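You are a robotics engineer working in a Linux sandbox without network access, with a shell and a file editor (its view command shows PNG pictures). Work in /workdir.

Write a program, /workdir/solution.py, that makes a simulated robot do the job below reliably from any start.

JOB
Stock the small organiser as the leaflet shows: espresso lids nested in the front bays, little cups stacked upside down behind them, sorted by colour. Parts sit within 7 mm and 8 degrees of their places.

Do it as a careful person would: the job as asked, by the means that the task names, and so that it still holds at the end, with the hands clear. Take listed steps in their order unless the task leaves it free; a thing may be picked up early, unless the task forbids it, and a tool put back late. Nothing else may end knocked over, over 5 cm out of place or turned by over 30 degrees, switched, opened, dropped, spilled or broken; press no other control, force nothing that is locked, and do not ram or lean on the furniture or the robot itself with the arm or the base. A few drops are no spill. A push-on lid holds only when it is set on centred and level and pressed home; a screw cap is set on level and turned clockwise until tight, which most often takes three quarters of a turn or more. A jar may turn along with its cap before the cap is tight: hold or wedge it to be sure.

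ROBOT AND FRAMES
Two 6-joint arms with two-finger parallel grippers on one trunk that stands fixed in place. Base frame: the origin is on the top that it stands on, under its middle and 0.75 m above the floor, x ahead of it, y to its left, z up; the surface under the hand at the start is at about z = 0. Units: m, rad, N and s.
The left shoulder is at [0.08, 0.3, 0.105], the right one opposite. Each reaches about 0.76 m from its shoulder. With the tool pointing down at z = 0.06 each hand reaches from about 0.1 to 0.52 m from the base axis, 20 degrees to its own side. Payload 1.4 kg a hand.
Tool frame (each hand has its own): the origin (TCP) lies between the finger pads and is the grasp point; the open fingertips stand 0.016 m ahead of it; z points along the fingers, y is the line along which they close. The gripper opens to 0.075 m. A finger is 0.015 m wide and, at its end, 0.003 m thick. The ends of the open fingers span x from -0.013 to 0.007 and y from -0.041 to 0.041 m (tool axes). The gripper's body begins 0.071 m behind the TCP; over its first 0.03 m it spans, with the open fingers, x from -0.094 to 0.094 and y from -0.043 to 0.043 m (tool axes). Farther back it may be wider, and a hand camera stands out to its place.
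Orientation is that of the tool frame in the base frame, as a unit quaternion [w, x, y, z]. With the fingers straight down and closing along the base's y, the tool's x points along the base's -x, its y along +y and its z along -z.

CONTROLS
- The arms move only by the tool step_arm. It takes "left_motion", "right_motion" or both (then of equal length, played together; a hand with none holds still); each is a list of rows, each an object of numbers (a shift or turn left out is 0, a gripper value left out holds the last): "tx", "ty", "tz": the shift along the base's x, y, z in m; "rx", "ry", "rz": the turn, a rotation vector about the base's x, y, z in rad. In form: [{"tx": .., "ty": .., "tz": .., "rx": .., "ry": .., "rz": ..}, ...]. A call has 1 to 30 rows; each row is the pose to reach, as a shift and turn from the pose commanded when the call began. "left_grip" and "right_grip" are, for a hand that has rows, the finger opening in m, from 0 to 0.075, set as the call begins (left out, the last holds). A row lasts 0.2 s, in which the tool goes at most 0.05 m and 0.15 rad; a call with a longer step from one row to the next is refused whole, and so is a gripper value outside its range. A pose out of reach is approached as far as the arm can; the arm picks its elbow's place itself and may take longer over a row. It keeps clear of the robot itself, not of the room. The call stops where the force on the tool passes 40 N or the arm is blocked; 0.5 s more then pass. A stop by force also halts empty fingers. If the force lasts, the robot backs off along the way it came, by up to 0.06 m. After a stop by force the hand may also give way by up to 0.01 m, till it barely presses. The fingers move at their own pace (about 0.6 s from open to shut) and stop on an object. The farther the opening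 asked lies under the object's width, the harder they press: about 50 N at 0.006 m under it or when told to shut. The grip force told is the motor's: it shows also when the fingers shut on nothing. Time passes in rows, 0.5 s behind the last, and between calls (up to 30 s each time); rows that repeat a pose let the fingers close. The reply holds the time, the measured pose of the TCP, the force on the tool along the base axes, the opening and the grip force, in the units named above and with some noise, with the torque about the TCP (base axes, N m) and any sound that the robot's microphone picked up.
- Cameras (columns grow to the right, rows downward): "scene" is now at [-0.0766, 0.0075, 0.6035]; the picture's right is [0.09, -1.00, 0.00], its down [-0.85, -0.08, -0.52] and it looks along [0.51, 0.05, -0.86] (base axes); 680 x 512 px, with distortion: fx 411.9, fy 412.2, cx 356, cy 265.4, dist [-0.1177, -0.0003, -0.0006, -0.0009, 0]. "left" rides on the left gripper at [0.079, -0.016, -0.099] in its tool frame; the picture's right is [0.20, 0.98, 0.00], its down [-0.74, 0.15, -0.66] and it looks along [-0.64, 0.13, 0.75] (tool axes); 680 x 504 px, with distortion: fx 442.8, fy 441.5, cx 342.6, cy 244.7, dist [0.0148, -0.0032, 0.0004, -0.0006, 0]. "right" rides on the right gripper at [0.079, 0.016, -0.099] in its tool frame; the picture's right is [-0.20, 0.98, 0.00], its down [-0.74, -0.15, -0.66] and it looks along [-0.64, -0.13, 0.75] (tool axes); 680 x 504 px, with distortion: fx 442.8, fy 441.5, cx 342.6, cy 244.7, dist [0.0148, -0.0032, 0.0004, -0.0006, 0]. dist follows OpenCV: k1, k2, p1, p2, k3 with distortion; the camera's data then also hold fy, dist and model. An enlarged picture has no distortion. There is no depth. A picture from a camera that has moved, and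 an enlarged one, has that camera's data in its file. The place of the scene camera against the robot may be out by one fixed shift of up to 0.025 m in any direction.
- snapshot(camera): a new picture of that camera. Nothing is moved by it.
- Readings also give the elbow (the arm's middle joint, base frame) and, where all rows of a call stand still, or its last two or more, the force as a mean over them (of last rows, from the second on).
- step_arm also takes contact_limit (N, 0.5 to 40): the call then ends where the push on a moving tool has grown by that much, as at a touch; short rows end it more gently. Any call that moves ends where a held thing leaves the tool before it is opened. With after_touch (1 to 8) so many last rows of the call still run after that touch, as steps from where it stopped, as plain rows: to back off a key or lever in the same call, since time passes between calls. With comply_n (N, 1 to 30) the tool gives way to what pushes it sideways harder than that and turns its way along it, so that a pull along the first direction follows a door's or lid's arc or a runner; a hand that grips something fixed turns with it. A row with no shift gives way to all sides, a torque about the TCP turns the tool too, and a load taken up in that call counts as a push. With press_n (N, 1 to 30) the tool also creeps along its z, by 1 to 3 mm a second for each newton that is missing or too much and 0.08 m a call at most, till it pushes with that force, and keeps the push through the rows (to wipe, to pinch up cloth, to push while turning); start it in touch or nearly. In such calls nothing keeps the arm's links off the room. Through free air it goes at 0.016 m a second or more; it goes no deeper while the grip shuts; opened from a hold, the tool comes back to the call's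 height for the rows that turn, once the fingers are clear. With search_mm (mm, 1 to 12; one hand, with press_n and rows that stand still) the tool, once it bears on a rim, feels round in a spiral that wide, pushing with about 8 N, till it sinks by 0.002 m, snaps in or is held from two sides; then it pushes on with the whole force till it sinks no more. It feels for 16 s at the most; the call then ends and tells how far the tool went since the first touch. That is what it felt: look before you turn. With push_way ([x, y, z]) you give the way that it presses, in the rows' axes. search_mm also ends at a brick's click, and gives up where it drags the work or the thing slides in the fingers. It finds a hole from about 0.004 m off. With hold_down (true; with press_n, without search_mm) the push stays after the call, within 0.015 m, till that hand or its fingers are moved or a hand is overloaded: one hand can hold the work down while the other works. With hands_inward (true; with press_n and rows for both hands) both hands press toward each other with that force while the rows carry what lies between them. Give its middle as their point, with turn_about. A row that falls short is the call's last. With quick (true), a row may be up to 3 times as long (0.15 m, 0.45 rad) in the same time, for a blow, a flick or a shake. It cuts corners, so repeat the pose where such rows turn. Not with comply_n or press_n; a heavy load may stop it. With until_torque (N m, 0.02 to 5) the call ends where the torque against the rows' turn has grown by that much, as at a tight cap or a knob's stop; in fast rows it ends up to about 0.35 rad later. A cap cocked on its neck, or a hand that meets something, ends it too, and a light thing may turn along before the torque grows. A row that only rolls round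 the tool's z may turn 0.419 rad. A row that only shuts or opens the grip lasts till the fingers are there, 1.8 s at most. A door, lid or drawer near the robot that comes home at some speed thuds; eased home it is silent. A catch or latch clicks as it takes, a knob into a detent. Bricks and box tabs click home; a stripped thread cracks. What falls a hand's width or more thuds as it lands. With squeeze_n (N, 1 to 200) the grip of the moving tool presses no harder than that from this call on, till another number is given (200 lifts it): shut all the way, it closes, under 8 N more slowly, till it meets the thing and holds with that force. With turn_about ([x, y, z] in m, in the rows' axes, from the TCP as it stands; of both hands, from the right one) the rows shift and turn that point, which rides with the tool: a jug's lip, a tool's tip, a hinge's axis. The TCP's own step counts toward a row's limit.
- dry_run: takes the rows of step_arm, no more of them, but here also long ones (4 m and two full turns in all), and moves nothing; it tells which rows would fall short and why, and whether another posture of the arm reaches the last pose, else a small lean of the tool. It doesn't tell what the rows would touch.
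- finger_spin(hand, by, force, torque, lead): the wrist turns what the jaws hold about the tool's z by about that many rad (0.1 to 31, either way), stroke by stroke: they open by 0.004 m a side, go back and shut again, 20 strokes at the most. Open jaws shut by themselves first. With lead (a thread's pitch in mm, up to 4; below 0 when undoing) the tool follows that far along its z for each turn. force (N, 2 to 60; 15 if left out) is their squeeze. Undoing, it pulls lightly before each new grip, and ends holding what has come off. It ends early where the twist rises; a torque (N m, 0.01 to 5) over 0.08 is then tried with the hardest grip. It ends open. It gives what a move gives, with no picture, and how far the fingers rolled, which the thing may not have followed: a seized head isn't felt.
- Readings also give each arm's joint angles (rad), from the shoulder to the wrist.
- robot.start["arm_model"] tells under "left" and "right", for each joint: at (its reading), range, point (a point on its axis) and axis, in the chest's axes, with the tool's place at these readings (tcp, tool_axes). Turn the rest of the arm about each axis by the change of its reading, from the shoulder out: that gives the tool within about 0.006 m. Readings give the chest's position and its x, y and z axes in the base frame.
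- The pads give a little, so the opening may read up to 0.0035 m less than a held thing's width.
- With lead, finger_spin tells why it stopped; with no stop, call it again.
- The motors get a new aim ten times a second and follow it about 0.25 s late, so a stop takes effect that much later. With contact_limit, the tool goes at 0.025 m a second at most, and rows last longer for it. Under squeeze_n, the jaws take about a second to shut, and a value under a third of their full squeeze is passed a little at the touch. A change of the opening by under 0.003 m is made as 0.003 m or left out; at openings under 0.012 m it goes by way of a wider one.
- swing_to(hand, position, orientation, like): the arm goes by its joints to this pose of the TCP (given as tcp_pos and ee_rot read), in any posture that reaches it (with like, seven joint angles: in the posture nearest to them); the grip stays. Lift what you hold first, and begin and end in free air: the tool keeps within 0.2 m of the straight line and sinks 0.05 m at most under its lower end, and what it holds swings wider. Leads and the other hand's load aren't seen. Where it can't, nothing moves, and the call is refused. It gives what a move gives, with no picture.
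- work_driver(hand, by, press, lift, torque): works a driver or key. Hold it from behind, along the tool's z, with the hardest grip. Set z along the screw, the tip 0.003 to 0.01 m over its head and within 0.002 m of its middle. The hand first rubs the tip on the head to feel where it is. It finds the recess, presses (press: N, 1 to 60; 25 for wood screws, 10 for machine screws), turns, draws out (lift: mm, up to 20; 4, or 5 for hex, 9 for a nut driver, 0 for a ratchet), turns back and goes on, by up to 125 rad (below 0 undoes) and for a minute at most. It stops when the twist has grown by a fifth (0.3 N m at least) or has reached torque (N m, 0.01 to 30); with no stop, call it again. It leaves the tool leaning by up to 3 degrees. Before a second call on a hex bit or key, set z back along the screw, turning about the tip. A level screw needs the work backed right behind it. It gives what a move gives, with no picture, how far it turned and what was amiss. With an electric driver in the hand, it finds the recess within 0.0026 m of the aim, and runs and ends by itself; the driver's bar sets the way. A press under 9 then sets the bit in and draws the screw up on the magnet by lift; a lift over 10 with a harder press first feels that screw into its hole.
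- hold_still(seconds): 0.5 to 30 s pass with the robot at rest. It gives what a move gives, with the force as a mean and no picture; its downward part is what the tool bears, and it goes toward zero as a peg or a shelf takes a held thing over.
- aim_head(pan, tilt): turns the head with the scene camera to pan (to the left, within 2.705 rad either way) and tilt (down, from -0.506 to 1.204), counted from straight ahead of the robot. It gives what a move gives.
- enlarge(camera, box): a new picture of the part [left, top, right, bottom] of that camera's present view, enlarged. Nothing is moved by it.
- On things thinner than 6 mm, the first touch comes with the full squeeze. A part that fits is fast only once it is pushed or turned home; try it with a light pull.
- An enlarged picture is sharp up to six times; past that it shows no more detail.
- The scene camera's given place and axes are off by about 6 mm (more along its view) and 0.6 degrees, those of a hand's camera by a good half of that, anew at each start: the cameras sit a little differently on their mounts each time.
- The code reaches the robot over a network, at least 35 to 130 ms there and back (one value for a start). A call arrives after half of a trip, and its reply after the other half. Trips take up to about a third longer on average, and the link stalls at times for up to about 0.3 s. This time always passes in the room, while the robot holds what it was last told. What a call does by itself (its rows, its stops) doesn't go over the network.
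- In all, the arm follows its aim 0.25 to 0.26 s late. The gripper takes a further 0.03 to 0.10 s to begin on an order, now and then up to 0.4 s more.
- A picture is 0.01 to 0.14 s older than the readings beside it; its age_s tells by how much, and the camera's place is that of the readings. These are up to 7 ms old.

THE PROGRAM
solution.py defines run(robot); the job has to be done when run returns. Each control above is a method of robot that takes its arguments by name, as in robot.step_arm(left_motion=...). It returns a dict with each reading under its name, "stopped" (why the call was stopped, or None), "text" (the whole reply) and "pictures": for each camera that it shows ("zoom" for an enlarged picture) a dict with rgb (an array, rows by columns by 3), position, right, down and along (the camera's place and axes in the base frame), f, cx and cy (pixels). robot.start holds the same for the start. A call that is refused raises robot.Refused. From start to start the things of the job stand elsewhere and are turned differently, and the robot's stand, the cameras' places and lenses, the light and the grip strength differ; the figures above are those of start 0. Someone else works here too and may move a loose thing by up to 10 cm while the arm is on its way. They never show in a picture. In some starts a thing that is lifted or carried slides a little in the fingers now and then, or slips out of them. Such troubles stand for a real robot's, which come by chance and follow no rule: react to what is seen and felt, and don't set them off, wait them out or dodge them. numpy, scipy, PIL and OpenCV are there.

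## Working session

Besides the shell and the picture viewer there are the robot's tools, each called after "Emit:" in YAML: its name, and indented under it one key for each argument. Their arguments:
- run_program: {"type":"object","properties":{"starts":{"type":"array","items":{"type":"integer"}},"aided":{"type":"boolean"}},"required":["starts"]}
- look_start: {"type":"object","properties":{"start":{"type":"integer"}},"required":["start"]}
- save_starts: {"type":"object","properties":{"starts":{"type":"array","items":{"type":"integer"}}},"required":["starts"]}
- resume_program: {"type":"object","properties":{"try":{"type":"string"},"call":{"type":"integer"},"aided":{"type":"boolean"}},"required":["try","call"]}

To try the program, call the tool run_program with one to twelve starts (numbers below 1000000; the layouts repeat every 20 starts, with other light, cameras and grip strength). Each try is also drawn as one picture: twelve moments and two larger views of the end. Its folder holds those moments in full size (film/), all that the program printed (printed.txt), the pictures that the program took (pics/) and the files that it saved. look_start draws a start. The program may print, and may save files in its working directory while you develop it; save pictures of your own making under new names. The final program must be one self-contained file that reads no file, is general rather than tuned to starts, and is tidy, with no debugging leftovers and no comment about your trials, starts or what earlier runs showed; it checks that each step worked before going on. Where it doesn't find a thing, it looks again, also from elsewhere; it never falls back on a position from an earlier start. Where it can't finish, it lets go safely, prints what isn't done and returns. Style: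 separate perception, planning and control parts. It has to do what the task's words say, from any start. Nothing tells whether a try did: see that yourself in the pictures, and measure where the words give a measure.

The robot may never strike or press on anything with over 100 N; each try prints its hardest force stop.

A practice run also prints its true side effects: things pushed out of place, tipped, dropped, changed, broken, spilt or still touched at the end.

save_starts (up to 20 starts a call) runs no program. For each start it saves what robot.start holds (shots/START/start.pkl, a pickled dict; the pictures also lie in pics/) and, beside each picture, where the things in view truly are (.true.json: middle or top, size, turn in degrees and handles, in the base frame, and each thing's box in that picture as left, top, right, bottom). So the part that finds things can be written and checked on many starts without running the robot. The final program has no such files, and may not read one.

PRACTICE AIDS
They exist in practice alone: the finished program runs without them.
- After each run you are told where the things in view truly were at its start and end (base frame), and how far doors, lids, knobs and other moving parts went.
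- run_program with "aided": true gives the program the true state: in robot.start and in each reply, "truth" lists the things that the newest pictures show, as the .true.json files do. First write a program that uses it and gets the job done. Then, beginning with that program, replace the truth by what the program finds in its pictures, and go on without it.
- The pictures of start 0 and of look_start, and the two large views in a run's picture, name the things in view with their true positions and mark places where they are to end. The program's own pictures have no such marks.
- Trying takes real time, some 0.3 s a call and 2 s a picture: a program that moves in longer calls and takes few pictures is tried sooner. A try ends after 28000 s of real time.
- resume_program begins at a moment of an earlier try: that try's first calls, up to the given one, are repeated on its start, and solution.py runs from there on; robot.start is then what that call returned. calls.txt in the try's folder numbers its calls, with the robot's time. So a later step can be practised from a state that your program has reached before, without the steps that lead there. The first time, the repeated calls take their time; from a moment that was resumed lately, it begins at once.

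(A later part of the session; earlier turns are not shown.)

```bash
cd /workdir; cut -c1-230 runs/025_start64/dev.txt | sed -n 1,140p
```

```text
0 t0 mount s0.83 v1.00 [-0.1  2.7 -1.6  0.  -0.1  0.1]
0 t0 mount s0.80 v1.00 [ 4.8  4.  -7.7 -0.2 -0.1  0.2]
8 t14 insp s0.82 v1.00 [ 0.  0. -0.  0.  0.  0.]
12 t14 survey org [364.4 -89.3] -1.6 loose 11 all True
15 t29 locate s0.84 v0.80 [-9.8 14.9 -2.2 -0.6  2.2 -0.4] {'again': False}
17 t33 locate s0.77 v0.84 [-0.4  0.1  0.5 -0.4  0.2 -0. ] {'again': False}
21 t39 insp s0.82 v1.00 [ 0.  0. -0.  0.  0.  0.]
21 t39 survey org [364.4 -89.3] -1.6 loose 11 all True
23 t39 insp s0.82 v1.00 [ 0.  0. -0.  0.  0.  0.]
23 t39 survey org [364.4 -89.3] -1.6 loose 11 all True
25 t46 locate s0.80 v0.74 [-2.  20.2  6.9  2.3 -0.6 -0.9] {'again': False}
27 t50 locate s0.76 v0.84 [-2.9  0.2 -1.6 -0.2  0.6 -0. ] {'again': False}
30 t56 insp s0.82 v1.00 [ 0.1  0.  -0.   0.   0.   0. ]
30 t56 survey org [364.4 -89.3] -1.6 loose 11 all True
32 t56 insp s0.82 v1.00 [ 0.  0. -0.  0.  0.  0.]
32 t56 survey org [364.4 -89.3] -1.6 loose 11 all True
32 t56 MOVE white cup at (0.453, -0.253) right lean 17 yaw -1 -> 23 BAY cost 0.1
35 t68 locate s0.86 v1.00 [ 0.5 -3.9 -3.7 -0.7 -0.8 -0. ] {'again': False}
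35 t68 mark mark 2
39 t72 locate s0.89 v0.83 [-2.8  2.9  1.6 -0.4 -0.  -0. ] {'again': True}
39 t72 mark mark -2
40 t73 down [ 1.4  0.4 -5.6 -0.2 -0.2 -0.2] gap 65.1/0.0 Fz 0.1
41 t74 down [-0.7  0.1 -4.  -0.3  0.3 -0.3] gap 65.1/0.1 Fz -0.2
42 t75 down+ [-0.4  0.5 -0.   0.1 -0.1  0.2] gap 65.1/0.1 Fz 1.1
44 t78 STOP gap 48.3/1.2 Fz 0.6 {'stop': 'stopped in row 1 (right hand): the held thing left the tool; the commanded pose is now the measured one'}
45 t78 grip [ 0.1  0.3  0.7  0.3 -0.   0.2] gap 48.3/1.6 Fz -0.1
47 t80 held s0.81 v0.78 [ 1.3 -0.7 -0.1  0.1  0.3  2.2] gap 48.3/1.3 Fz 1.1 mark 2
48 t84 !! INJECT drop white cup at [ 374.6 -142.3   97.1] in org [ 11.7 -52.8  97.1]
51 t87 !! Trying again, because injected drop.
52 t87 held? s0.21 v0.78 [-5.5  0.3 -0.7 -3.8 -2.4 -0. ] gap 48.3/0.1 Fz 0.0 mark None
52 t87 !! Drawing back again, because the white cup is not in the hand.
56 t94 insp s0.80 v1.00 [ 0.  0. -0.  0. -0. -0.]
59 t94 fallen s0.68 v1.00 {'merit': 0.62, 'shape': 'cup', 'at': array([ 404. , -145.3,   52. ]), 'tilt': 98, 'low': 25}
59 t94 fallen s0.64 v1.00 {'merit': 0.58, 'shape': 'lid', 'at': array([ 357.9, -197.9,   56.3]), 'tilt': 105, 'low': 26}
59 t94 fallen s0.55 v1.00 {'merit': np.float32(0.4), 'shape': 'cup', 'at': array([ 305.5, -100.2,   70.6]), 'tilt': 128, 'low': 34}
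59 t94 survey org [364.4 -89.3] -1.6 loose 10 all True 
      TRUE cup [ 0.7 -4.8] z 14 yaw 0 tilt 99
59 t94 MOVE white cup at (0.373, -0.144) right lean 105 yaw -3 -> -3 UP world lean 7 side 1 cost 12.4
62 t176 sight s0.68 v1.00 [-0.7  0.   2.3  0.   0.   0.1]
66 t180 sight s0.75 v0.78 [-1.1  0.1 -0.2 -0.  -1.4  0.3]
67 t182 down [ -1.1   0.9 -21.2  -0.1   0.2   0.2] gap 61.9/0.0 Fz -0.1
68 t182 down [ -1.1   0.7 -12.6  -0.1   0.3  -0.1] gap 61.9/0.1 Fz 0.5
69 t184 down [ 0.6 -0.2  0.4  0.1 -0.  -0.3] gap 61.9/0.1 Fz 0.9
71 t186 STOP gap 48.3/1.4 Fz 0.2 {'stop': 'stopped in row 1 (right hand): the held thing left the tool; the commanded pose is now the measured one'}
72 t187 grip [ 0.3  0.   1.4  0.1  0.1 -0.3] gap 48.3/1.0 Fz -1.0
74 t188 held s0.79 v0.85 [ 0.  -0.7  0.9 -2.1  0.6  0.9] gap 48.3/0.9 Fz -0.4 mark None
75 t188 held s0.80 v0.85 [ 0.2  0.   0.9 -1.9  1.1  0.3] gap 48.3/0.9 Fz -0.4 mark None
79 t195 insp s0.82 v1.00 [ 0.1  0.  -0.   0.   0.   0. ]
79 t195 survey org [364.4 -89.3] -1.6 loose 10 all True 
      TRUE TIPPED {'name': 'little paper cup', 'centre': [0.121, -0.461, 0.147], 'size': [0.062, 0.062, 0.062], 'yaw': -158.0, 'tilt': 95, 'foot_top_z': [0.108, 0.186]}
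79 t195 MOVE white cup at (0.373, -0.144) right lean 45 yaw -3 -> 90 [130.  80.] cost 5.5
82 t206 held s0.68 v0.86 [ 0.   0.   0.  -0.1 -2.1 -1.5] gap 48.3/1.1 Fz 1.4 mark None
83 t207 down [ -0.8  -1.4 -12.1  -0.3  -0.   -0.1] gap 48.3/1.4 Fz 0.4
84 t208 down [ 0.  -3.3 -4.9 -0.9  0.3 -0.1] gap 48.3/0.9 Fz 0.8
85 t209 down+ [-0.5 -3.4 -4.  -1.2  0.2 -0.1] gap 48.3/1.5 Fz 1.3
86 t213 drag gap 48.3/2.1 Fz 0.1 {'rest': array([ 0.1, -1.9, 23.8]), 'F': [0.6, 0.6, 0.1]}
87 t214 open gap 65.5/0.1 Fz 0.2
92 t222 insp s0.82 v1.00 [ 0.1  0.  -0.   0.   0.   0. ]
93 t222 fallen s0.78 v1.00 {'merit': 0.78, 'shape': 'cup', 'at': array([129.1,  66.5,  28.8]), 'tilt': 2, 'low': -3}
93 t222 survey org [364.4 -89.3] -1.6 loose 11 all True
93 t222 MOVE white cup at (0.129, 0.067) left lean 24 yaw -109 -> -12 BAY cost 1.5
96 t233 locate s0.75 v1.00 [-4.1 -6.1 -2.   0.4 -0.9  0.1] {'again': False}
96 t233 mark mark 0
99 t236 locate s0.82 v0.83 [ 0.2  3.4  2.7 -0.5  0.6 -0. ] {'again': True}
99 t236 mark mark -5
100 t237 down [-0.7 -0.5 -7.6 -0.2  0.5 -0.5] gap 65.1/0.1 Fz 0.0
101 t238 down [-0.2  0.4 -0.2 -0.3  0.   0.3] gap 65.1/0.1 Fz 0.4
103 t240 STOP gap 47.3/1.5 Fz -0.1 {'stop': 'stopped in row 1 (left hand): the held thing left the tool; the commanded pose is now the measured one'}
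104 t241 grip [ 0.2  0.5  0.6 -0.2 -0.5  0.4] gap 47.3/1.6 Fz -0.2
106 t242 held s0.88 v0.80 [-1.2 -2.1 -0.2 -0.5  0.8  2.6] gap 47.3/1.9 Fz -1.5 mark 2
107 t247 !! INJECT drop white cup at [317.7 -14.6  81.5] in org [-48.8  73.4  81.5]
110 t250 !! Trying again, because injected drop.
111 t250 held? s0.21 v0.84 [ 2.9  0.  -3.2  0.6  4.4  0.3] gap 48.3/0.0 Fz 0.4 mark None
111 t250 !! Drawing back again, because the white cup is not in the hand.
115 t257 insp s0.82 v1.00 [ 0.  0. -0.  0.  0.  0.]
119 t257 fallen s0.69 v1.00 {'merit': 0.69, 'shape': 'cup', 'at': array([322.3, -49.3,  29.1]), 'tilt': 96, 'low': 1}
119 t257 fallen s0.41 v1.00 {'merit': np.float32(0.16), 'shape': 'cup', 'at': array([121.1, 402.3,  28.8]), 'tilt': 96, 'low': 1}
119 t257 fallen s0.12 v1.00 {'merit': np.float32(0.04), 'shape': 'cup', 'at': array([70.6, 42.8, 26.4]), 'tilt': 98, 'low': 0}
119 t257 fallen s0.16 v1.00 {'merit': np.float32(-0.06), 'shape': 'cup', 'at': array([188.8, 414.6,  27. ]), 'tilt': 97, 'low': 0}
119 t257 survey org [364.4 -89.3] -1.6 loose 10 all True 
      TRUE cup [-6.4 -9.3] z -8 yaw 29 tilt 99
119 t257 MOVE white cup at (0.333, -0.021) right lean -75 yaw 68 -> 68 UP world lean 21 side -10 cost 24.4
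121 t288 sight s0.57 v1.00 [-1.   4.   5.5  2.9 -1.3  1.9]
123 t291 sight s0.55 v0.89 [-2.4  0.1  3.3  2.4 -1.1  1.6]
124 t292 down [  0.9   0.1 -19.8  -0.   -0.   -0.1] gap 61.9/0.1 Fz 0.7
125 t293 down [ 0.3 -1.2 -8.9 -0.1 -0.1 -0.1] gap 61.9/0.1 Fz -0.4
126 t294 down [ 0.1  0.4 -3.  -0.1 -0.   0.2] gap 61.9/0.0 Fz 3.0
127 t295 down+ [ 0.5  0.  -2.8 -0.2 -0.1  0.1] gap 61.9/0.0 Fz 5.1
129 t297 STOP gap 46.9/2.7 Fz 2.0 {'stop': 'stopped in row 1 (right hand): the held thing left the tool; the commanded pose is now the measured one'}
130 t298 grip [ 0.  -0.4 -0.3 -0.3  0.1 -0. ] gap 46.9/2.2 Fz -0.6
132 t300 held s0.73 v0.69 [ 1.2  1.7 -0.1  1.  -0.1  0.5] gap 46.9/1.6 Fz -0.7 mark None
133 t300 held s0.77 v0.67 [-1.2 -0.9  2.   0.8 -1.1  0.4] gap 46.9/1.6 Fz -0.7 mark None
137 t307 insp s0.82 v1.00 [ 0.  0. -0.  0.  0.  0.]
137 t307 survey org [364.4 -89.3] -1.6 loose 10 all True 
      TRUE TIPPED {'name': 'little paper cup', 'centre': [0.13, -0.483, 0.142], 'size': [0.062, 0.062, 0.062], 'yaw': -154.0, 'tilt': 88, 'foot_top_z': [0.099, 0.184]}
137 t307 MOVE white cup at (0.333, -0.021) right lean -0 yaw 68 -> 75 [150. -80.] cost 4.0
139 t316 held s0.80 v0.69 [ 0.1  1.3 -0.4  2.8  1.3 -0.6] gap 46.9/1.9 Fz 1.4 mark None
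140 t318 down [ 1.2 -0.5 -7.9  0.2 -0.2 -0.4] gap 46.9/2.0 Fz -0.1
141 t319 down [-0.5  0.3 -0.6 -0.  -0.1 -0.2] gap 46.9/2.1 Fz 0.6
142 t320 open gap 65.1/0.1 Fz 0.6
146 t326 insp s0.82 v1.00 [ 0.  0. -0.  0.  0.  0.]
147 t326 fallen s0.73 v1.00 {'merit': 0.73, 'shape': 'cup', 'at': array([ 137.8, -142.1,   22.6]), 'tilt': 98, 'low': -4}
147 t326 survey org [364.4 -89.3] -1.6 loose 10 all True 
      TRUE TIPPED {'name': 'little paper cup', 'centre': [0.131, -0.129, 0.026], 'size': [0.062, 0.062, 0.062], 'yaw': -30.0, 'tilt': 99, 'foot_top_z': [-0.02, 0.072]}
147 t326 MOVE white cup at (0.144, -0.112) right lean -95 yaw 78 -> 78 UP world lean 3 side 20 cost 24.1
149 t336 sight s0.73 v1.00 [-2.7  3.  -0.8  1.1 -0.3  0.1]
151 t338 sight s0.76 v1.00 [ 1.7  0.8  2.1  1.6 -0.5  0.2]
152 t340 down [ 1.   0.  -8.2  0.3 -0.6 -0.1] gap 65.1/0.0 Fz 0.0
153 t341 down [ 0.3 -1.  -0.7  0.   0.   0.1] gap 65.1/0.1 Fz 0.2
155 t344 grip [ 0.6 -1.4 -0.1 -0.1 -0.  -0.4] gap 47.9/3.1 Fz -0.2
157 t345 held s0.69 v0.69 [-0.8  1.2  0.7  0.8  0.5  0.6] gap 48.6/1.0 Fz -0.9 mark None
158 t345 held s0.69 v0.69 [ 0.   0.  -0.   0.2  0.6  0.1] gap 48.6/1.0 Fz -0.9 mark None
161 t351 insp s0.82 v1.00 [ 0.  0. -0.  0.  0.  0.]
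161 t351 survey org [364.4 -89.3] -1.6 loose 10 all True 
      TRUE TIPPED {'name': 'little paper cup', 'centre': [0.129, -0.481, 0.144], 'size': [0.062, 0.062, 0.062], 'yaw': 145.0, 'tilt': 106, 'foot_top_z': [0.101, 0.187]}
161 t351 MOVE white cup at (0.144, -0.112) right lean -0 yaw 78 -> 75 [150. -80.] cost 4.0
163 t360 held s0.73 v0.69 [ 0.2  0.2 -0.2  0.2  0.1 -0.2] gap 48.6/1.1 Fz -0.2 mark None
164 t361 down [-1.2 -0.7 -6.9 -0.2 -0.4 -0.1] gap 48.6/1.6 Fz -0.4
165 t362 down [ 0.4 -0.2  0.6  0.2 -0.  -0.3] gap 48.6/1.3 Fz 1.0
166 t363 open gap 64.8/0.0 Fz 0.5
170 t370 insp s0.82 v1.00 [ 0.  0. -0.  0.  0.  0.]
171 t370 fallen s0.56 v1.00 {'merit': 0.56, 'shape': 'cup', 'at': array([ 136.5, -143.7,   22.8]), 'tilt': 98, 'low': -4}
171 t370 survey org [364.4 -89.3] -1.6 loose 10 all True 
      TRUE TIPPED {'name': 'little paper cup', 'centre': [0.129, -0.13, 0.026], 'size': [0.062, 0.062, 0.062], 'yaw': -58.0, 'tilt': 99, 'foot_top_z': [-0.014, 0.066]}
171 t370 MOVE white cup at (0.143, -0.113) right lean -95 yaw 77 -> 77 UP world lean 3 side 20 cost 24.9
173 t381 sight s0.73 v1.00 [-4.9  7.1 -7.   0.6 -0.2  0.5]
177 t385 sight s0.58 v0.96 [ 0.8 -0.3  3.8  1.  -0.5  1.3]
178 t386 down [ -0.8  -3.2 -10.8  -0.5   0.3   0.1] gap 64.8/0.0 Fz 1.5
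179 t387 down [ 0.3  0.7 -0.4  0.1 -0.1  0.2] gap 64.8/0.1 Fz 0.4
181 t389 STOP gap 46.2/3.4 Fz -0.6 {'stop': 'stopped in row 1 (right hand): the held thing left the tool; the commanded pose is now the measured one'}
182 t391 grip [ 0.3  0.8  0.6  0.1 -0.2 -0.2] gap 47.9/1.5 Fz 0.1
184 t392 held s0.64 v0.65 [ 0.5 -1.7  4.8  0.9 -1.3  2.1] gap 47.9/2.6 Fz -0.7 mark None
185 t392 held s0.63 v0.66 [-0.   0.  -0.  -0.3 -1.1  0. ] gap 47.9/2.6 Fz -0.7 mark None
188 t398 insp s0.82 v1.00 [ 0.  0. -0.  0.  0.  0.]
188 t398 survey org [364.4 -89.3] -1.6 loose 10 all True 
      TRUE TIPPED {'name': 'little paper cup', 'centre': [0.127, -0.481, 0.149], 'size': [0.062, 0.062, 0.062], 'yaw': 82.0, 'tilt': 106, 'foot_top_z': [0.107, 0.192]}
188 t398 MOVE white cup at (0.143, -0.113) right lean -0 yaw 77 -> 75 [150. -80.] cost 4.0
190 t407 held s0.57 v0.64 [-0.  -0.1  0.1 -0.2 -0.8 -0.6] gap 47.9/2.4 Fz 0.3 mark None
191 t408 down [-0.6  0.4 -7.7 -0.   0.1 -0.1] gap 47.9/2.1 Fz 0.8
192 t409 down [ 1.3 -1.6 -0.8  0.  -0.  -0.4] gap 47.9/2.2 Fz 0.3
```

```bash
cd /workdir; ls -la --time-style=full-iso /tmp/sol_025.py runs/025*/dev.txt runs/025*/film.png runs/025*/log.pkl; cut -c1-230 runs/025_start64/dev.txt | sed -n '140,$p' | grep -v 'down\|insp' | head -120
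```

```text
-rw-r--r-- 1 agent agent    110281 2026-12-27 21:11:17.431658539 +0000 /tmp/sol_025.py
-rw-r--r-- 1 agent agent     55940 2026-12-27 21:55:12.470320826 +0000 runs/025_start62/dev.txt
-rw-r--r-- 1 agent agent   1264066 1970-01-01 00:00:00.000000000 +0000 runs/025_start62/film.png
-rw-r--r-- 1 agent agent 240062886 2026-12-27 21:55:13.746320870 +0000 runs/025_start62/log.pkl
-rw-r--r-- 1 agent agent     39864 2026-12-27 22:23:11.266378684 +0000 runs/025_start64/dev.txt
-rw-r--r-- 1 agent agent   1404223 1970-01-01 00:00:00.000000000 +0000 runs/025_start64/film.png
-rw-r--r-- 1 agent agent 396581149 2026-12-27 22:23:12.074378712 +0000 runs/025_start64/log.pkl
-rw-r--r-- 1 agent agent     54424 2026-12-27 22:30:45.678394345 +0000 runs/025_start66/dev.txt
-rw-r--r-- 1 agent agent   1311318 1970-01-01 00:00:00.000000000 +0000 runs/025_start66/film.png
-rw-r--r-- 1 agent agent 330405870 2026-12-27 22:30:46.154394362 +0000 runs/025_start66/log.pkl
-rw-r--r-- 1 agent agent     69379 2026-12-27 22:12:35.386356769 +0000 runs/025_start69/dev.txt
-rw-r--r-- 1 agent agent   1313656 1970-01-01 00:00:00.000000000 +0000 runs/025_start69/film.png
-rw-r--r-- 1 agent agent 305271134 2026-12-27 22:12:36.118356794 +0000 runs/025_start69/log.pkl
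193 t410 open gap 64.8/0.0 Fz 0.1
198 t416 fallen s0.57 v1.00 {'merit': 0.57, 'shape': 'cup', 'at': array([ 135.8, -141.4,   22.8]), 'tilt': 98, 'low': -4}
198 t416 survey org [364.4 -89.3] -1.6 loose 10 all True 
      TRUE TIPPED {'name': 'little paper cup', 'centre': [0.13, -0.128, 0.026], 'size': [0.062, 0.062, 0.062], 'yaw': -154.0, 'tilt': 98, 'foot_top_z': [-0.014, 0.066]}
198 t416 MOVE white cup at (0.143, -0.111) right lean -95 yaw 77 -> 77 UP world lean 3 side 20 cost 23.5
200 t428 sight s0.74 v1.00 [-3.4  7.  -7.4  0.7 -0.2  0.4]
204 t432 sight s0.65 v0.94 [-1.5 -2.   8.1  1.7 -0.9  3.4]
208 t437 STOP gap 46.2/3.6 Fz -0.3 {'stop': 'stopped in row 1 (right hand): the held thing left the tool; the commanded pose is now the measured one'}
209 t438 grip [ 0.5  2.   1.1  0.3 -0.5 -0. ] gap 45.8/3.7 Fz -0.2
211 t440 held s0.74 v0.70 [-0.7  0.   0.1  1.5 -3.9  1.4] gap 47.3/2.1 Fz -0.8 mark None
212 t440 held s0.73 v0.70 [-0.  -0.1  0.  -1.  -3.8 -0.5] gap 47.3/2.1 Fz -0.8 mark None
215 t446 survey org [364.4 -89.3] -1.6 loose 10 all True 
      TRUE TIPPED {'name': 'little paper cup', 'centre': [0.13, -0.484, 0.145], 'size': [0.062, 0.062, 0.062], 'yaw': 49.0, 'tilt': 107, 'foot_top_z': [0.096, 0.195]}
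215 t446 MOVE white cup at (0.143, -0.111) right lean -0 yaw 77 -> 75 [150. -80.] cost 4.0
217 t454 held s0.63 v0.70 [-0.2  0.1 -0.2 -0.9 -3.2  0.4] gap 47.6/1.7 Fz 1.7 mark None
217 t454 !! Trying again, because the white cup has slid in the fingers.
218 t454 held s0.63 v0.70 [-0.  -0.  -0.  -0.8 -3.1  0.3] gap 47.6/1.7 Fz 1.7 mark None
221 t460 survey org [364.4 -89.3] -1.6 loose 10 all True 
      TRUE TIPPED {'name': 'little paper cup', 'centre': [0.129, -0.485, 0.141], 'size': [0.062, 0.062, 0.062], 'yaw': 48.0, 'tilt': 107, 'foot_top_z': [0.091, 0.19]}
221 t460 MOVE white cup at (0.143, -0.111) right lean -0 yaw 78 -> 75 [150. -80.] cost 4.0
223 t468 held s0.64 v0.70 [-0.1 -0.   0.1 -0.5 -2.9  0.2] gap 47.6/2.0 Fz 0.0 mark None
226 t472 open gap 65.5/0.0 Fz -0.3
231 t479 fallen s0.52 v1.00 {'merit': 0.52, 'shape': 'cup', 'at': array([ 140.7, -144.8,   23.4]), 'tilt': 97, 'low': -4}
231 t479 survey org [364.4 -89.3] -1.6 loose 10 all True 
      TRUE TIPPED {'name': 'little paper cup', 'centre': [0.133, -0.131, 0.026], 'size': [0.062, 0.062, 0.062], 'yaw': -178.0, 'tilt': 98, 'foot_top_z': [-0.02, 0.072]}
231 t479 MOVE white cup at (0.147, -0.114) right lean -95 yaw 78 -> 78 UP world lean 3 side 20 cost 25.1
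233 t489 sight s0.71 v1.00 [-4.   4.2 -2.   1.7 -0.5  0.2]
236 t492 sight s0.68 v0.97 [ 1.4  0.6  2.9  2.  -0.6  0.7]
240 t496 grip [ 1.9 -0.2  0.4 -0.2 -0.  -0.4] gap 49.3/0.2 Fz 0.0
242 t498 held? s0.36 v0.75 [-6.6 -2.8 -5.   3.4 -1.4  5.3] gap 48.6/0.1 Fz -0.5 mark None
242 t498 !! Trying again, because the white cup is not in the hand.
246 t504 fallen s0.54 v1.00 {'merit': 0.54, 'shape': 'cup', 'at': array([ 132.9, -139.8,   20.8]), 'tilt': 98, 'low': -6}
246 t504 survey org [364.4 -89.3] -1.6 loose 10 all True 
      TRUE TIPPED {'name': 'little paper cup', 'centre': [0.125, -0.126, 0.025], 'size': [0.062, 0.062, 0.062], 'yaw': -177.0, 'tilt': 98, 'foot_top_z': [-0.022, 0.073]}
246 t504 MOVE white cup at (0.134, -0.108) right lean -90 yaw 87 -> 87 UP world lean 8 side 20 cost 25.8
249 t516 sight s0.72 v1.00 [-3.4  5.1 -1.9  2.  -0.3  0.4]
251 t518 sight s0.71 v0.96 [ 0.6  0.3  2.5  1.8 -0.2  0.3]
255 t523 STOP gap 46.5/6.9 Fz 1.2 {'stop': 'stopped in row 1 (right hand): the held thing left the tool; the commanded pose is now the measured one'}
256 t524 grip [-0.1  0.4  0.   0.1 -0.1 -0.2] gap 48.3/1.0 Fz -1.7
258 t525 held s0.74 v0.68 [-0.1 -1.4  0.8  0.3 -2.2  1.7] gap 47.9/0.9 Fz -1.1 mark None
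259 t525 held s0.73 v0.69 [-0.  -0.   0.  -0.1 -2.3 -0.2] gap 47.9/0.9 Fz -1.1 mark None
263 t532 survey org [364.4 -89.3] -1.6 loose 10 all True 
      TRUE TIPPED {'name': 'little paper cup', 'centre': [0.128, -0.48, 0.146], 'size': [0.062, 0.062, 0.062], 'yaw': 27.0, 'tilt': 100, 'foot_top_z': [0.099, 0.192]}
263 t532 MOVE white cup at (0.134, -0.108) right lean -0 yaw 87 -> 75 [150. -80.] cost 4.0
265 t541 held s0.73 v0.69 [-0.3  0.2  0.1  0.3 -1.1  0.9] gap 47.9/1.0 Fz 1.2 mark None
268 t546 open gap 65.1/0.0 Fz -0.2
273 t552 fallen s0.49 v1.00 {'merit': 0.49, 'shape': 'cup', 'at': array([ 135.4, -141.3,   23.9]), 'tilt': 97, 'low': -3}
273 t552 survey org [364.4 -89.3] -1.6 loose 10 all True 
      TRUE TIPPED {'name': 'little paper cup', 'centre': [0.131, -0.129, 0.025], 'size': [0.062, 0.062, 0.062], 'yaw': 171.0, 'tilt': 98, 'foot_top_z': [-0.02, 0.071]}
273 t552 MOVE white cup at (0.142, -0.111) right lean -100 yaw 77 -> 77 UP world lean -3 side 10 cost 28.5
275 t561 sight s0.70 v1.00 [ -0.3   5.4 -10.3   1.3  -0.4   0.7]
278 t563 sight s0.54 v1.00 [ 0.4 -0.3  6.4 -2.8  0.6  0.5]
282 t568 STOP gap 47.3/2.2 Fz 0.6 {'stop': 'stopped in row 1 (right hand): the held thing left the tool; the commanded pose is now the measured one'}
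283 t569 grip [ 0.7  0.4  1.6 -0.2 -0.2  0.2] gap 47.3/2.3 Fz -0.1
285 t570 held s0.60 v0.69 [-1.9 -1.6  1.8  1.6 -2.   1.9] gap 47.3/2.4 Fz -0.9 mark None
286 t570 held s0.61 v0.69 [-0.3 -0.2  0.2 -0.2 -0.5  0.1] gap 47.3/2.4 Fz -0.9 mark None
289 t575 survey org [364.4 -89.3] -1.6 loose 10 all True 
      TRUE TIPPED {'name': 'little paper cup', 'centre': [0.128, -0.48, 0.151], 'size': [0.062, 0.062, 0.062], 'yaw': 29.0, 'tilt': 111, 'foot_top_z': [0.103, 0.199]}
289 t575 MOVE white cup at (0.142, -0.111) right lean -0 yaw 77 -> 75 [150. -80.] cost 4.0
291 t584 held s0.61 v0.69 [-0.1 -0.  -0.  -0.2  0.2  0.4] gap 47.3/2.6 Fz 1.0 mark None
294 t587 open gap 65.1/0.2 Fz 0.7
299 t594 fallen s0.50 v1.00 {'merit': 0.5, 'shape': 'cup', 'at': array([ 133.8, -145.4,   23.8]), 'tilt': 97, 'low': -3}
299 t594 survey org [364.4 -89.3] -1.6 loose 10 all True 
      TRUE TIPPED {'name': 'little paper cup', 'centre': [0.13, -0.133, 0.025], 'size': [0.062, 0.062, 0.062], 'yaw': 169.0, 'tilt': 98, 'foot_top_z': [-0.014, 0.064]}
299 t594 MOVE white cup at (0.139, -0.115) right lean -95 yaw 80 -> 80 UP world lean 3 side 20 cost 28.4
301 t603 sight s0.69 v1.00 [ -2.1   6.3 -10.3   1.2  -0.3  -0. ]
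303 t605 sight s0.60 v0.94 [ 1.2 -2.   8.3  2.1 -0.6  1.3]
307 t609 STOP gap 47.3/2.5 Fz 0.0 {'stop': 'stopped in row 1 (right hand): the held thing left the tool; the commanded pose is now the measured one'}
308 t610 grip [ 0.2 -0.2 -0.2 -0.2 -0.1 -0.3] gap 47.3/2.3 Fz -0.2
310 t611 held s0.68 v0.67 [-0.1 -0.9  2.3  1.4 -2.8 -0.2] gap 47.3/2.1 Fz -0.9 mark None
311 t611 held s0.67 v0.67 [ 0.  -0.   0.  -0.6 -2.6 -0.4] gap 47.3/2.1 Fz -0.9 mark None
314 t617 survey org [364.4 -89.3] -1.6 loose 10 all True 
      TRUE TIPPED {'name': 'little paper cup', 'centre': [0.127, -0.48, 0.147], 'size': [0.062, 0.062, 0.062], 'yaw': 17.0, 'tilt': 107, 'foot_top_z': [0.104, 0.19]}
314 t617 MOVE white cup at (0.139, -0.115) right lean -0 yaw 80 -> 75 [150. -80.] cost 4.0
316 t625 held s0.67 v0.68 [-0.3 -0.1  0.2 -0.5 -1.8  0.3] gap 47.3/2.7 Fz 0.6 mark None
319 t629 open gap 65.5/0.1 Fz 0.6
324 t635 fallen s0.52 v1.00 {'merit': 0.52, 'shape': 'cup', 'at': array([ 134. , -143.2,   22.3]), 'tilt': 97, 'low': -5}
324 t635 survey org [364.4 -89.3] -1.6 loose 10 all True 
      TRUE TIPPED {'name': 'little paper cup', 'centre': [0.129, -0.131, 0.025], 'size': [0.062, 0.062, 0.062], 'yaw': 164.0, 'tilt': 98, 'foot_top_z': [-0.015, 0.065]}
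324 t635 MOVE white cup at (0.141, -0.113) right lean -95 yaw 77 -> 77 UP world lean 2 side 20 cost 28.8
326 t645 sight s0.70 v1.00 [ -2.5   7.1 -11.4   1.3  -0.4   0. ]
328 t647 sight s0.74 v1.00 [-2.4 -1.5  9.2  2.5 -1.1  3. ]
332 t652 STOP gap 48.6/0.8 Fz 0.8 {'stop': 'stopped in row 1 (right hand): the held thing left the tool; the commanded pose is now the measured one'}
333 t653 grip [ 1.   0.  -0.4  0.2 -0.2 -0.2] gap 47.9/6.5 Fz 0.3
335 t654 held s0.67 v0.72 [-2.3 -0.5  1.7  2.3 -1.1  5.1] gap 46.9/2.3 Fz -1.3 mark None
336 t654 held s0.70 v0.72 [-0.  -0.  -0.1 -0.4 -1.7  0.9] gap 46.9/2.3 Fz -1.3 mark None
339 t660 survey org [364.4 -89.3] -1.6 loose 10 all True 
      TRUE TIPPED {'name': 'little paper cup', 'centre': [0.126, -0.481, 0.148], 'size': [0.062, 0.062, 0.062], 'yaw': 16.0, 'tilt': 105, 'foot_top_z': [0.099, 0.196]}
339 t660 MOVE white cup at (0.141, -0.113) right lean -0 yaw 77 -> 75 [150. -80.] cost 4.0
341 t668 held s0.58 v0.72 [-0.2 -0.3  0.3 -0.2 -1.7  0.3] gap 46.9/2.2 Fz 1.3 mark None
345 t672 open gap 64.8/0.1 Fz 0.5
350 t679 fallen s0.49 v1.00 {'merit': 0.49, 'shape': 'cup', 'at': array([ 139.4, -144.8,   22.6]), 'tilt': 97, 'low': -5}
350 t679 survey org [364.4 -89.3] -1.6 loose 10 all True 
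      TRUE TIPPED {'name': 'little paper cup', 'centre': [0.135, -0.133, 0.025], 'size': [0.062, 0.062, 0.062], 'yaw': 165.0, 'tilt': 98, 'foot_top_z': [-0.021, 0.07]}
350 t679 MOVE white cup at (0.144, -0.114) right lean -100 yaw 79 -> 79 UP world lean -3 side 10 cost 27.0
352 t689 sight s0.67 v1.00 [  0.1   5.9 -12.5   1.9  -0.5   1. ]
355 t692 sight s0.56 v1.00 [ 0.7 -0.1  3.4  1.7 -0.4  0.6]
359 t698 grip [ 0.1  0.2  1.2 -0.   0.  -0. ] gap 48.3/13.0 Fz 1.0
361 t699 held? s0.35 v0.72 [-5.1 -7.6 -0.2  2.2 -0.7  1.7] gap 48.3/0.0 Fz -1.8 mark None
361 t699 !! Trying again, because the white cup is not in the hand.
365 t704 fallen s0.43 v1.00 {'merit': 0.43, 'shape': 'cup', 'at': array([ 145.4, -147.9,   22.1]), 'tilt': 96, 'low': -5}
386 t721 bay s0.32 v1.00 [ -5.7 -21.6  -0.   -0.    0.    0. ] mark None {'part': 'white cup at (0.404, -0.041)', 'anyhow': True}
386 t721 bay s0.32 v1.00 [ -1.5  15.7  -0.1 -15.5  -1.9   0. ] mark None {'part': 'white cup at (0.401, -0.140)', 'anyhow': True}
386 t721 bay s0.30 v1.00 [ -0.9  16.1  -0.3 -14.    2.7  -0. ] mark None {'part': 'white cup at (0.325, -0.138)', 'anyhow': True}
386 t721 bay s0.32 v1.00 [ 28.8 -23.5   0.4   1.2   0.1  -0. ] mark None {'part': 'white cup at (0.328, -0.039)', 'anyhow': True}
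386 t721 survey org [364.4 -89.3] -1.6 loose 10 all False 
      TRUE TIPPED {'name': 'little paper cup', 'centre': [0.136, -0.134, 0.025], 'size': [0.062, 0.062, 0.062], 'yaw': 168.0, 'tilt': 98, 'foot_top_z': [-0.021, 0.07]}
386 t721 MOVE white cup at (0.446, 0.169) left lean 38 yaw 60 -> -65 [190. -60.] cost 9.3
389 t738 locate s0.79 v1.00 [ 1.   7.2  0.3  1.1 -0.5 -0. ] {'again': False}
389 t738 mark mark 0
392 t740 locate s0.76 v0.75 [ 0.4 -2.6 -0.2  0.6  0.1  0. ] {'again': True}
392 t740 mark mark -1
397 t746 STOP gap 46.5/2.7 Fz -0.5 {'stop': 'stopped in row 1 (left hand): the held thing left the tool; the commanded pose is now the measured one'}
398 t747 grip [ 0.6  0.2  2.3  0.  -0.   0.1] gap 46.5/2.4 Fz -0.4
400 t748 held s0.78 v0.81 [-0.2  0.2  0.8 -1.  -0.6  1.1] gap 46.5/2.4 Fz -0.3 mark 3
402 t754 held s0.84 v0.81 [-0.3  0.5 -0.2 -0.4 -0.1 -0.6] gap 46.5/1.9 Fz 1.0 mark 1
406 t758 open gap 64.8/0.1 Fz -0.1
418 t767 fallen s0.84 v1.00 {'merit': 0.84, 'shape': 'cup', 'at': array([192.2, -59.9,  28.6]), 'tilt': 1, 'low': -3}
418 t767 fallen s0.83 v1.00 {'merit': np.float32(0.73), 'shape': 'lid', 'at': array([421.1, -83.1,  99.5]), 'tilt': 46, 'low': 71}
418 t767 fallen s0.82 v1.00 {'merit': np.float32(0.7), 'shape': 'lid', 'at': array([420.1, -97.1, 100.3]), 'tilt': 46, 'low': 72}
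```

```bash
cd /workdir; cut -c1-200 runs/025_start66/dev.txt | grep -v 'down\|insp\|TRUE cup\| top \|locate\| mark mark' | head -150
```

```text
0 t0 mount s0.80 v1.00 [ 0.2  3.2 -3.2  0.  -0.  -0. ]
0 t0 mount s0.74 v1.00 [ 3.1  1.  -6.1  0.1 -0.1 -0.1]
12 t14 survey org [262.6 -68. ] 0.5 loose 11 all True
20 t39 survey org [262.6 -68. ] 0.5 loose 11 all True
22 t39 survey org [262.6 -68. ] 0.5 loose 11 all True
29 t54 survey org [262.6 -68. ] 0.5 loose 11 all True
31 t54 survey org [262.6 -68. ] 0.5 loose 11 all True
31 t54 MOVE white cup at (0.377, -0.229) right lean 17 yaw -4 -> 26 BAY cost 0.1
41 t73 STOP gap 47.5/0.9 Fz -0.2 {'stop': 'stopped in row 1 (right hand): the held thing left the tool; the commanded pose is now the measured one'}
42 t74 grip [-0.3 -0.3  0.2  0.1  0.2  0.2] gap 47.5/1.7 Fz -0.8
44 t76 held s0.75 v0.78 [ 2.1  0.6  1.3  1.2 -1.2  1.1] gap 47.5/2.1 Fz -1.2 mark 1
45 t79 !! INJECT drop white cup at [ 348.3 -192.6  100.3] in org [  84.5 -125.4  100.3]
48 t82 !! Trying again, because injected drop.
49 t82 held? s0.17 v0.81 [ 0.3 -2.5  2.2 -0.3  0.8  0.2] gap 48.6/0.0 Fz -0.3 mark None
49 t82 !! Drawing back again, because the white cup is not in the hand.
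55 t88 fallen s0.78 v1.00 {'merit': 0.78, 'shape': 'cup', 'at': array([ 377.8, -278.8,   27.2]), 'tilt': 180, 'low': -4}
55 t88 fallen s0.35 v1.00 {'merit': 0.35, 'shape': 'cup', 'at': array([ 365.1, -278.5,   26.2]), 'tilt': 97, 'low': -1}
55 t88 fallen s0.29 v1.00 {'merit': 0.29, 'shape': 'cup', 'at': array([ 380.2, -216. ,   26.4]), 'tilt': 98, 'low': 0}
55 t88 survey org [262.6 -68. ] 0.5 loose 10 all True 
      TRUE TIPPED {'name': 'little paper cup', 'centre': [0.392, -0.285, 0.031], 'size': [0.062, 0.062, 0.062], 'yaw': 144.0, 'tilt': 180, 'foot_top_z': [0.0, 0.062]}
55 t88 MOVE white cup at (0.375, -0.277) right lean -125 yaw -0 -> -0 UP world lean 55 side 0 cost 30.8
58 t162 sight s0.59 v1.00 [ 1.8  1.3 -1.1 -0.2  1.9  0. ]
62 t166 sight s0.51 v0.87 [-1.4 -0.7  1.7 -0.3  0.3 -0. ]
65 t169 STOP gap 50.8/4.5 Fz 0.1 {'stop': 'stopped in row 1 (right hand): the held thing left the tool; the commanded pose is now the measured one'}
67 t172 STOP gap 47.2/5.8 Fz 0.0 {'stop': 'stopped in row 1 (right hand): the held thing left the tool; the commanded pose is now the measured one'}
68 t172 grip [-2.3  0.6 -0.1  0.4  0.5 -0.2] gap 47.2/5.6 Fz 0.7
70 t174 held? s0.31 v0.72 [ 2.1 -4.6  0.3  0.3 -0.5 -0.3] gap 47.2/6.4 Fz -1.4 mark None
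71 t174 held? s0.37 v0.74 [ 0.8 -4.8  0.3  0.4  0.8 -0.4] gap 47.2/6.4 Fz -1.4 mark None
75 t181 survey org [262.6 -68. ] 0.5 loose 10 all True 
      TRUE TIPPED {'name': 'little paper cup', 'centre': [0.15, -0.5, 0.148], 'size': [0.062, 0.062, 0.062], 'yaw': 65.0, 'tilt': 135, 'foot_top_z': [0.096, 0.2]}
75 t181 MOVE white cup at (0.375, -0.277) right lean -0 yaw -0 -> 105 [ 130. -140.] cost 9.5
78 t189 held? s0.26 v0.65 [-0.5  1.5 -0.8  2.2  0.9 -0.4] gap 47.2/5.9 Fz 0.3 mark None
82 t193 open gap 65.2/0.1 Fz -0.1
88 t201 fallen s0.57 v1.00 {'merit': 0.57, 'shape': 'cup', 'at': array([ 155. , -200.1,   22.3]), 'tilt': 97, 'low': -5}
88 t201 survey org [262.6 -68. ] 0.5 loose 10 all True 
      TRUE TIPPED {'name': 'little paper cup', 'centre': [0.171, -0.205, 0.026], 'size': [0.062, 0.062, 0.062], 'yaw': -149.0, 'tilt': 99, 'foot_top_z': [-0.02, 0.072]}
88 t201 MOVE white cup at (0.146, -0.169) right lean 80 yaw -76 -> -76 UP world lean -17 side 0 cost 9.9
91 t212 sight s0.58 v1.00 [-5.6  1.3 -3.1  0.6  0.1  0.1]
92 t214 STOP gap 65.2/0.1 Fz -0.7 {'stop': None}
94 t215 sight s0.49 v1.00 [0.2 0.8 0.  0.6 0.1 0.4]
98 t220 grip [-0.3 -1.5  0.9 -0.2  0.  -0. ] gap 48.2/0.6 Fz -0.1
100 t221 held s0.64 v0.89 [ 0.3 -1.9  1.   0.6  0.4  1. ] gap 48.2/0.5 Fz -0.2 mark None
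101 t221 held s0.63 v0.89 [-0.  -0.   0.  -0.1  0.4  0.1] gap 48.2/0.5 Fz -0.2 mark None
105 t230 survey org [262.6 -68. ] 0.5 loose 10 all True 
      TRUE TIPPED {'name': 'little paper cup', 'centre': [0.143, -0.484, 0.14], 'size': [0.062, 0.062, 0.062], 'yaw': 177.0, 'tilt': 72, 'foot_top_z': [0.089, 0.19]}
105 t230 MOVE white cup at (0.146, -0.169) right lean 45 yaw -76 -> 90 [130.  20.] cost 12.8
108 t239 held s0.66 v0.89 [-0.1 -1.2  0.  -0.7 -0.4 -0.7] gap 48.2/0.6 Fz 1.1 mark None
112 t246 drag gap 48.2/1.3 Fz 0.6 {'rest': array([ 0.7,  0.2, 23.2]), 'F': [0.1, 2.7, 0.6]}
113 t247 open gap 65.2/0.1 Fz -0.1
120 t256 fallen s0.61 v1.00 {'merit': 0.61, 'shape': 'cup', 'at': array([129.6,  15.4,  27.5]), 'tilt': 1, 'low': -4}
120 t256 fallen s0.57 v1.00 {'merit': 0.57, 'shape': 'cup', 'at': array([129.5,  15.4,  27.8]), 'tilt': 1, 'low': -4}
120 t256 survey org [262.6 -68. ] 0.5 loose 11 all True
120 t256 MOVE white cup at (0.129, 0.015) left lean 17 yaw -50 -> -49 BAY cost 1.0
122 t278 !! Trying again, because the white cup at (0.129, 0.015) is turned otherwise than it seemed.
125 t284 survey org [262.6 -68. ] 0.5 loose 11 all True
125 t284 MOVE white cup at (0.129, 0.015) left lean 17 yaw -157 -> -9 BAY cost 1.1
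134 t302 STOP gap 48.2/1.0 Fz 0.6 {'stop': 'stopped in row 1 (left hand): the held thing left the tool; the commanded pose is now the measured one'}
135 t303 grip [-1.2  0.1  0.8  0.1  0.1 -0.1] gap 48.2/1.4 Fz -0.1
137 t304 held s0.63 v0.77 [ 2.4 -1.3  4.4 -0.4  0.7  6.1] gap 48.2/1.6 Fz -0.8 mark 5
139 t310 held s0.70 v0.77 [ 0.1  0.4 -0.7  1.6  0.2 -3.9] gap 48.2/1.3 Fz -1.4 mark -4
142 t313 held s0.81 v0.76 [-1.5 -0.4  0.6 -0.2  0.3 -4.8] gap 48.2/1.6 Fz -0.3 mark -6
146 t317 turned gap 48.2/1.8 Fz -0.8 mark 0
147 t318 open gap 62.3/0.1 Fz 0.5
153 t327 bay s0.72 v1.00 [-4.   1.6 -1.2 -0.3  1.1  0. ] mark -4 {'part': 'white cup at (0.300, -0.018)', 'anyhow': False}
153 t327 judge {'dev': np.float64(0.5)}
153 t327 survey org [262.6 -68. ] 0.5 loose 10 all True 
153 t327 MOVE white cup at (0.366, 0.191) left lean -0 yaw -84 -> -105 [130.  20.] cost 5.8
163 t344 STOP gap 46.8/2.2 Fz -0.4 {'stop': 'stopped in row 1 (left hand): the held thing left the tool; the commanded pose is now the measured one'}
164 t345 grip [ 1.4  1.6  3.5  0.3 -0.5  0.3] gap 46.8/2.5 Fz -0.8
166 t346 held s0.50 v0.73 [-1.7 -1.4  0.8  0.7  1.6  1.9] gap 46.8/2.6 Fz -0.6 mark 5
168 t351 held s0.86 v0.72 [-0.6 -0.8 -0.7 -0.2  0.6 -0.2] gap 46.8/3.1 Fz 1.5 mark 1
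172 t356 open gap 64.8/0.0 Fz 0.5
177 t364 bay s0.74 v1.00 [-0.4 -0.3 -1.  -0.1  1.   0. ] mark 1 {'part': 'white cup at (0.298, -0.016)', 'anyhow': False}
177 t364 judge {'dev': np.float64(0.5)}
177 t364 survey org [262.6 -68. ] 0.5 loose 10 all True 
177 t364 MOVE white cup at (0.130, 0.020) right lean 17 yaw 85 -> 61 BAY cost 0.3
188 t380 STOP gap 47.5/1.9 Fz -0.5 {'stop': 'stopped in row 1 (right hand): the held thing left the tool; the commanded pose is now the measured one'}
189 t381 grip [0.2 1.3 1.7 0.2 0.1 0.1] gap 47.5/2.1 Fz -0.6
191 t382 held s0.83 v0.78 [ 0.3  0.4 -0.2 -0.2 -0.2  0.3] gap 47.5/1.1 Fz -1.0 mark -2
193 t386 held s0.78 v0.78 [-0.3 -0.2 -0.   0.5 -0.4 -0.3] gap 47.5/1.5 Fz 0.1 mark -3
196 t390 held s0.64 v0.78 [ 0.3  0.4 -0.   0.5  0.2 -0.5] gap 47.5/1.5 Fz -1.8 mark -1
200 t394 turned gap 47.5/2.0 Fz 0.4 mark 0
201 t395 open gap 62.3/0.1 Fz 0.1
207 t404 bay s0.80 v1.00 [-4.2 -0.2 -0.1  0.1  0.6 -0. ] mark -7 {'part': 'white cup at (0.300, -0.018)', 'anyhow': False}
207 t404 judge {'dev': np.float64(0.88)}
207 t404 !! The white cup at (0.297, -0.018) does not sit well.
207 t404 survey org [262.6 -68. ] 0.5 loose 10 all True 
207 t404 MOVE white cup at (0.297, -0.018) left lean 17 yaw -56 -> -49 BAY cost 0.1
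219 t421 grip [ 0.3  0.8 -2.1  0.3 -0.   0.1] gap 48.6/4.0 Fz 0.4
220 t422 STOP gap 47.9/0.8 Fz -1.7 {'stop': 'stopped in row 3 (left hand): the held thing left the tool; the commanded pose is now the measured one'}
222 t423 held s0.71 v0.81 [ 0.7 -3.5 -1.3 -0.3 -0.1  2.8] gap 47.9/0.8 Fz -2.4 mark 4
223 t423 held s0.71 v0.81 [ 0.  -0.  -0.  -0.  -0.  -0.2] gap 47.9/0.8 Fz -2.4 mark 1
227 t430 bay s0.75 v1.00 [-1.  -2.8 -0.9 -0.2  1.   0. ] mark 1 {'part': 'white cup at (0.298, -0.016)', 'anyhow': False}
227 t430 judge {'dev': np.float64(0.54)}
227 t430 survey org [262.6 -68. ] 0.5 loose 9 all True 
      TRUE TIPPED {'name': 'little paper cup', 'centre': [0.146, 0.471, 0.12], 'size': [0.062, 0.062, 0.062], 'yaw': 37.0, 'tilt': 8, 'foot_top_z': [0.083, 0.157]}
227 t430 MOVE white cup at (0.297, -0.018) left lean 17 yaw -56 -> -49 BAY cost 0.0
230 t439 held s0.73 v0.80 [-0.3  1.4  1.6 -0.3 -0.7  5.7] gap 47.9/1.0 Fz -1.5 mark 9
234 t443 held s0.64 v0.80 [ 0.2 -0.3 -0.2 -0.1  0.  -0.8] gap 47.9/1.1 Fz -1.5 mark 2
238 t446 turned gap 47.9/1.3 Fz 0.5 mark 0
239 t447 open gap 61.9/0.1 Fz -0.7
245 t456 bay s0.80 v1.00 [-3.7  0.3 -0.1  0.   0.7  0. ] mark -7 {'part': 'white cup at (0.300, -0.018)', 'anyhow': False}
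245 t456 judge {'dev': np.float64(0.87)}
245 t456 !! The white cup at (0.298, -0.018) does not sit well.
245 t456 survey org [262.6 -68. ] 0.5 loose 10 all True 
245 t456 MOVE white cup at (0.298, -0.018) left lean 17 yaw -56 -> -49 BAY cost 0.1
256 t473 grip [-0.1 -0.2 -2.8  0.4  0.2 -0.1] gap 48.2/3.0 Fz 1.4
257 t474 STOP gap 48.2/1.3 Fz -1.8 {'stop': 'stopped in row 1 (left hand): the held thing left the tool; the commanded pose is now the measured one'}
259 t475 held s0.71 v0.81 [  1.6  -1.8   0.2  -0.5  -0.2 -11. ] gap 48.2/0.9 Fz -1.1 mark -11
259 t475 !! Trying again, because the white cup has slid in the fingers.
260 t475 held s0.71 v0.81 [ 0.1 -0.1 -0.  -0.   0.   0.2] gap 48.2/0.9 Fz -1.1 mark 0
264 t483 bay s0.76 v1.00 [ 0.7  1.8 -0.6 -0.2  0.7  0. ] mark 0 {'part': 'white cup at (0.298, -0.019)', 'anyhow': False}
264 t483 judge {'dev': np.float64(0.57)}
264 t483 survey org [262.6 -68. ] 0.5 loose 9 all True 
      TRUE TIPPED {'name': 'little paper cup', 'centre': [0.148, 0.471, 0.122], 'size': [0.062, 0.062, 0.062], 'yaw': 21.0, 'tilt': 8, 'foot_top_z': [0.085, 0.159]}
264 t483 MOVE white cup at (0.298, -0.018) left lean 17 yaw -31 -> -39 BAY cost 0.0
267 t491 held s0.76 v0.81 [-0.4  0.3  0.3  0.   0.1  1. ] gap 48.2/0.9 Fz 1.4 mark 0
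270 t494 held s0.69 v0.81 [ 0.6 -0.3 -0.2  0.  -0.2 -0.6] gap 48.2/1.0 Fz -2.0 mark 0
275 t498 turned gap 48.2/0.7 Fz 1.1 mark 0
276 t500 open gap 61.9/0.0 Fz -0.1
282 t508 bay s0.79 v1.00 [-4.2  1.3 -0.1  0.1  0.7  0. ] mark -8 {'part': 'white cup at (0.300, -0.018)', 'anyhow': False}
282 t508 judge {'dev': np.float64(1.0)}
282 t508 !! The white cup at (0.297, -0.017) does not sit well.
282 t508 survey org [262.6 -68. ] 0.5 loose 10 all True 
282 t508 MOVE white cup at (0.297, -0.017) left lean 17 yaw -57 -> -49 BAY cost 0.1
292 t525 STOP gap 48.2/8.9 Fz 0.0 {'stop': 'stopped in row 1 (left hand): the held thing left the tool; the commanded pose is now the measured one'}
293 t526 grip [-0.1  0.6 -0.9 -0.   0.3 -0.3] gap 48.2/9.3 Fz 0.2
295 t527 held s0.68 v0.80 [  2.1  -2.7  -0.2  -0.1   0.5 -10.4] gap 47.2/2.0 Fz -1.5 mark -7
295 t527 !! Trying again, because the white cup has slid in the fingers.
296 t527 held s0.69 v0.79 [ 0.  -0.1 -0.  -0.1  0.  -0.1] gap 47.2/2.0 Fz -1.5 mark 3
300 t535 bay s0.77 v1.00 [-0.6 -0.5 -0.7 -0.2  0.7  0. ] mark 0 {'part': 'white cup at (0.300, -0.017)', 'anyhow': False}
300 t535 survey org [262.6 -68. ] 0.5 loose 9 all True 
      TRUE TIPPED {'name': 'little paper cup', 'centre': [0.147, 0.47, 0.125], 'size': [0.062, 0.062, 0.062], 'yaw': 21.0, 'tilt': 8, 'foot_top_z': [0.089, 0.161]}
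300 t535 MOVE white cup at (0.297, -0.017) left lean 17 yaw -31 -> -39 BAY cost 0.0
303 t543 held s0.76 v0.79 [-0.3  0.5  0.2  0.2 -0.1  0.9] gap 47.2/1.7 Fz 1.0 mark 6
305 t545 held s0.70 v0.80 [ 0.4 -0.7 -0.2 -0.4  0.  -1.6] gap 47.2/1.5 Fz 0.7 mark 1
309 t549 turned gap 47.2/1.7 Fz 0.1 mark 0
310 t550 open gap 62.3/0.0 Fz -0.8
316 t559 bay s0.79 v1.00 [-3.   2.5 -0.1  0.1  0.7  0. ] mark -7 {'part': 'white cup at (0.300, -0.018)', 'anyhow': False}
316 t559 judge {'dev': np.float64(0.87)}
316 t559 survey org [262.6 -68. ] 0.5 loose 9 all True 
316 t559 MOVE brown cup at (0.418, -0.338) right lean 17 yaw -59 -> 26 BAY cost 0.4
326 t577 STOP gap 46.8/2.8 Fz 0.3 {'stop': 'stopped in row 1 (right hand): the held thing left the tool; the commanded pose is now the measured one'}
327 t578 grip [ 0.4  0.4  1.6 -0.2 -0.   0.1] gap 46.4/2.3 Fz 0.1
329 t579 held s0.85 v0.77 [ 0.7 -1.3  0.9 -0.7 -1.5  1.2] gap 46.4/2.4 Fz -1.6 mark -2
331 t583 held s0.75 v0.77 [ 0.3  0.1 -0.5  0.3  0.4 -0.3] gap 46.4/2.5 Fz -1.4 mark -1
334 t586 held s0.77 v0.77 [-0.3 -0.1  0.9 -0.1 -0.6  0. ] gap 46.4/2.6 Fz 0.0 mark -2
338 t589 turned gap 46.4/2.5 Fz 1.0 mark 0
339 t590 open gap 61.6/0.1 Fz 0.4
344 t598 bay s0.88 v1.00 [-0.5 -2.  -0.5  0.2  0.7 -0. ] mark 0 {'part': 'brown cup at (0.301, -0.117)', 'anyhow': False}
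```

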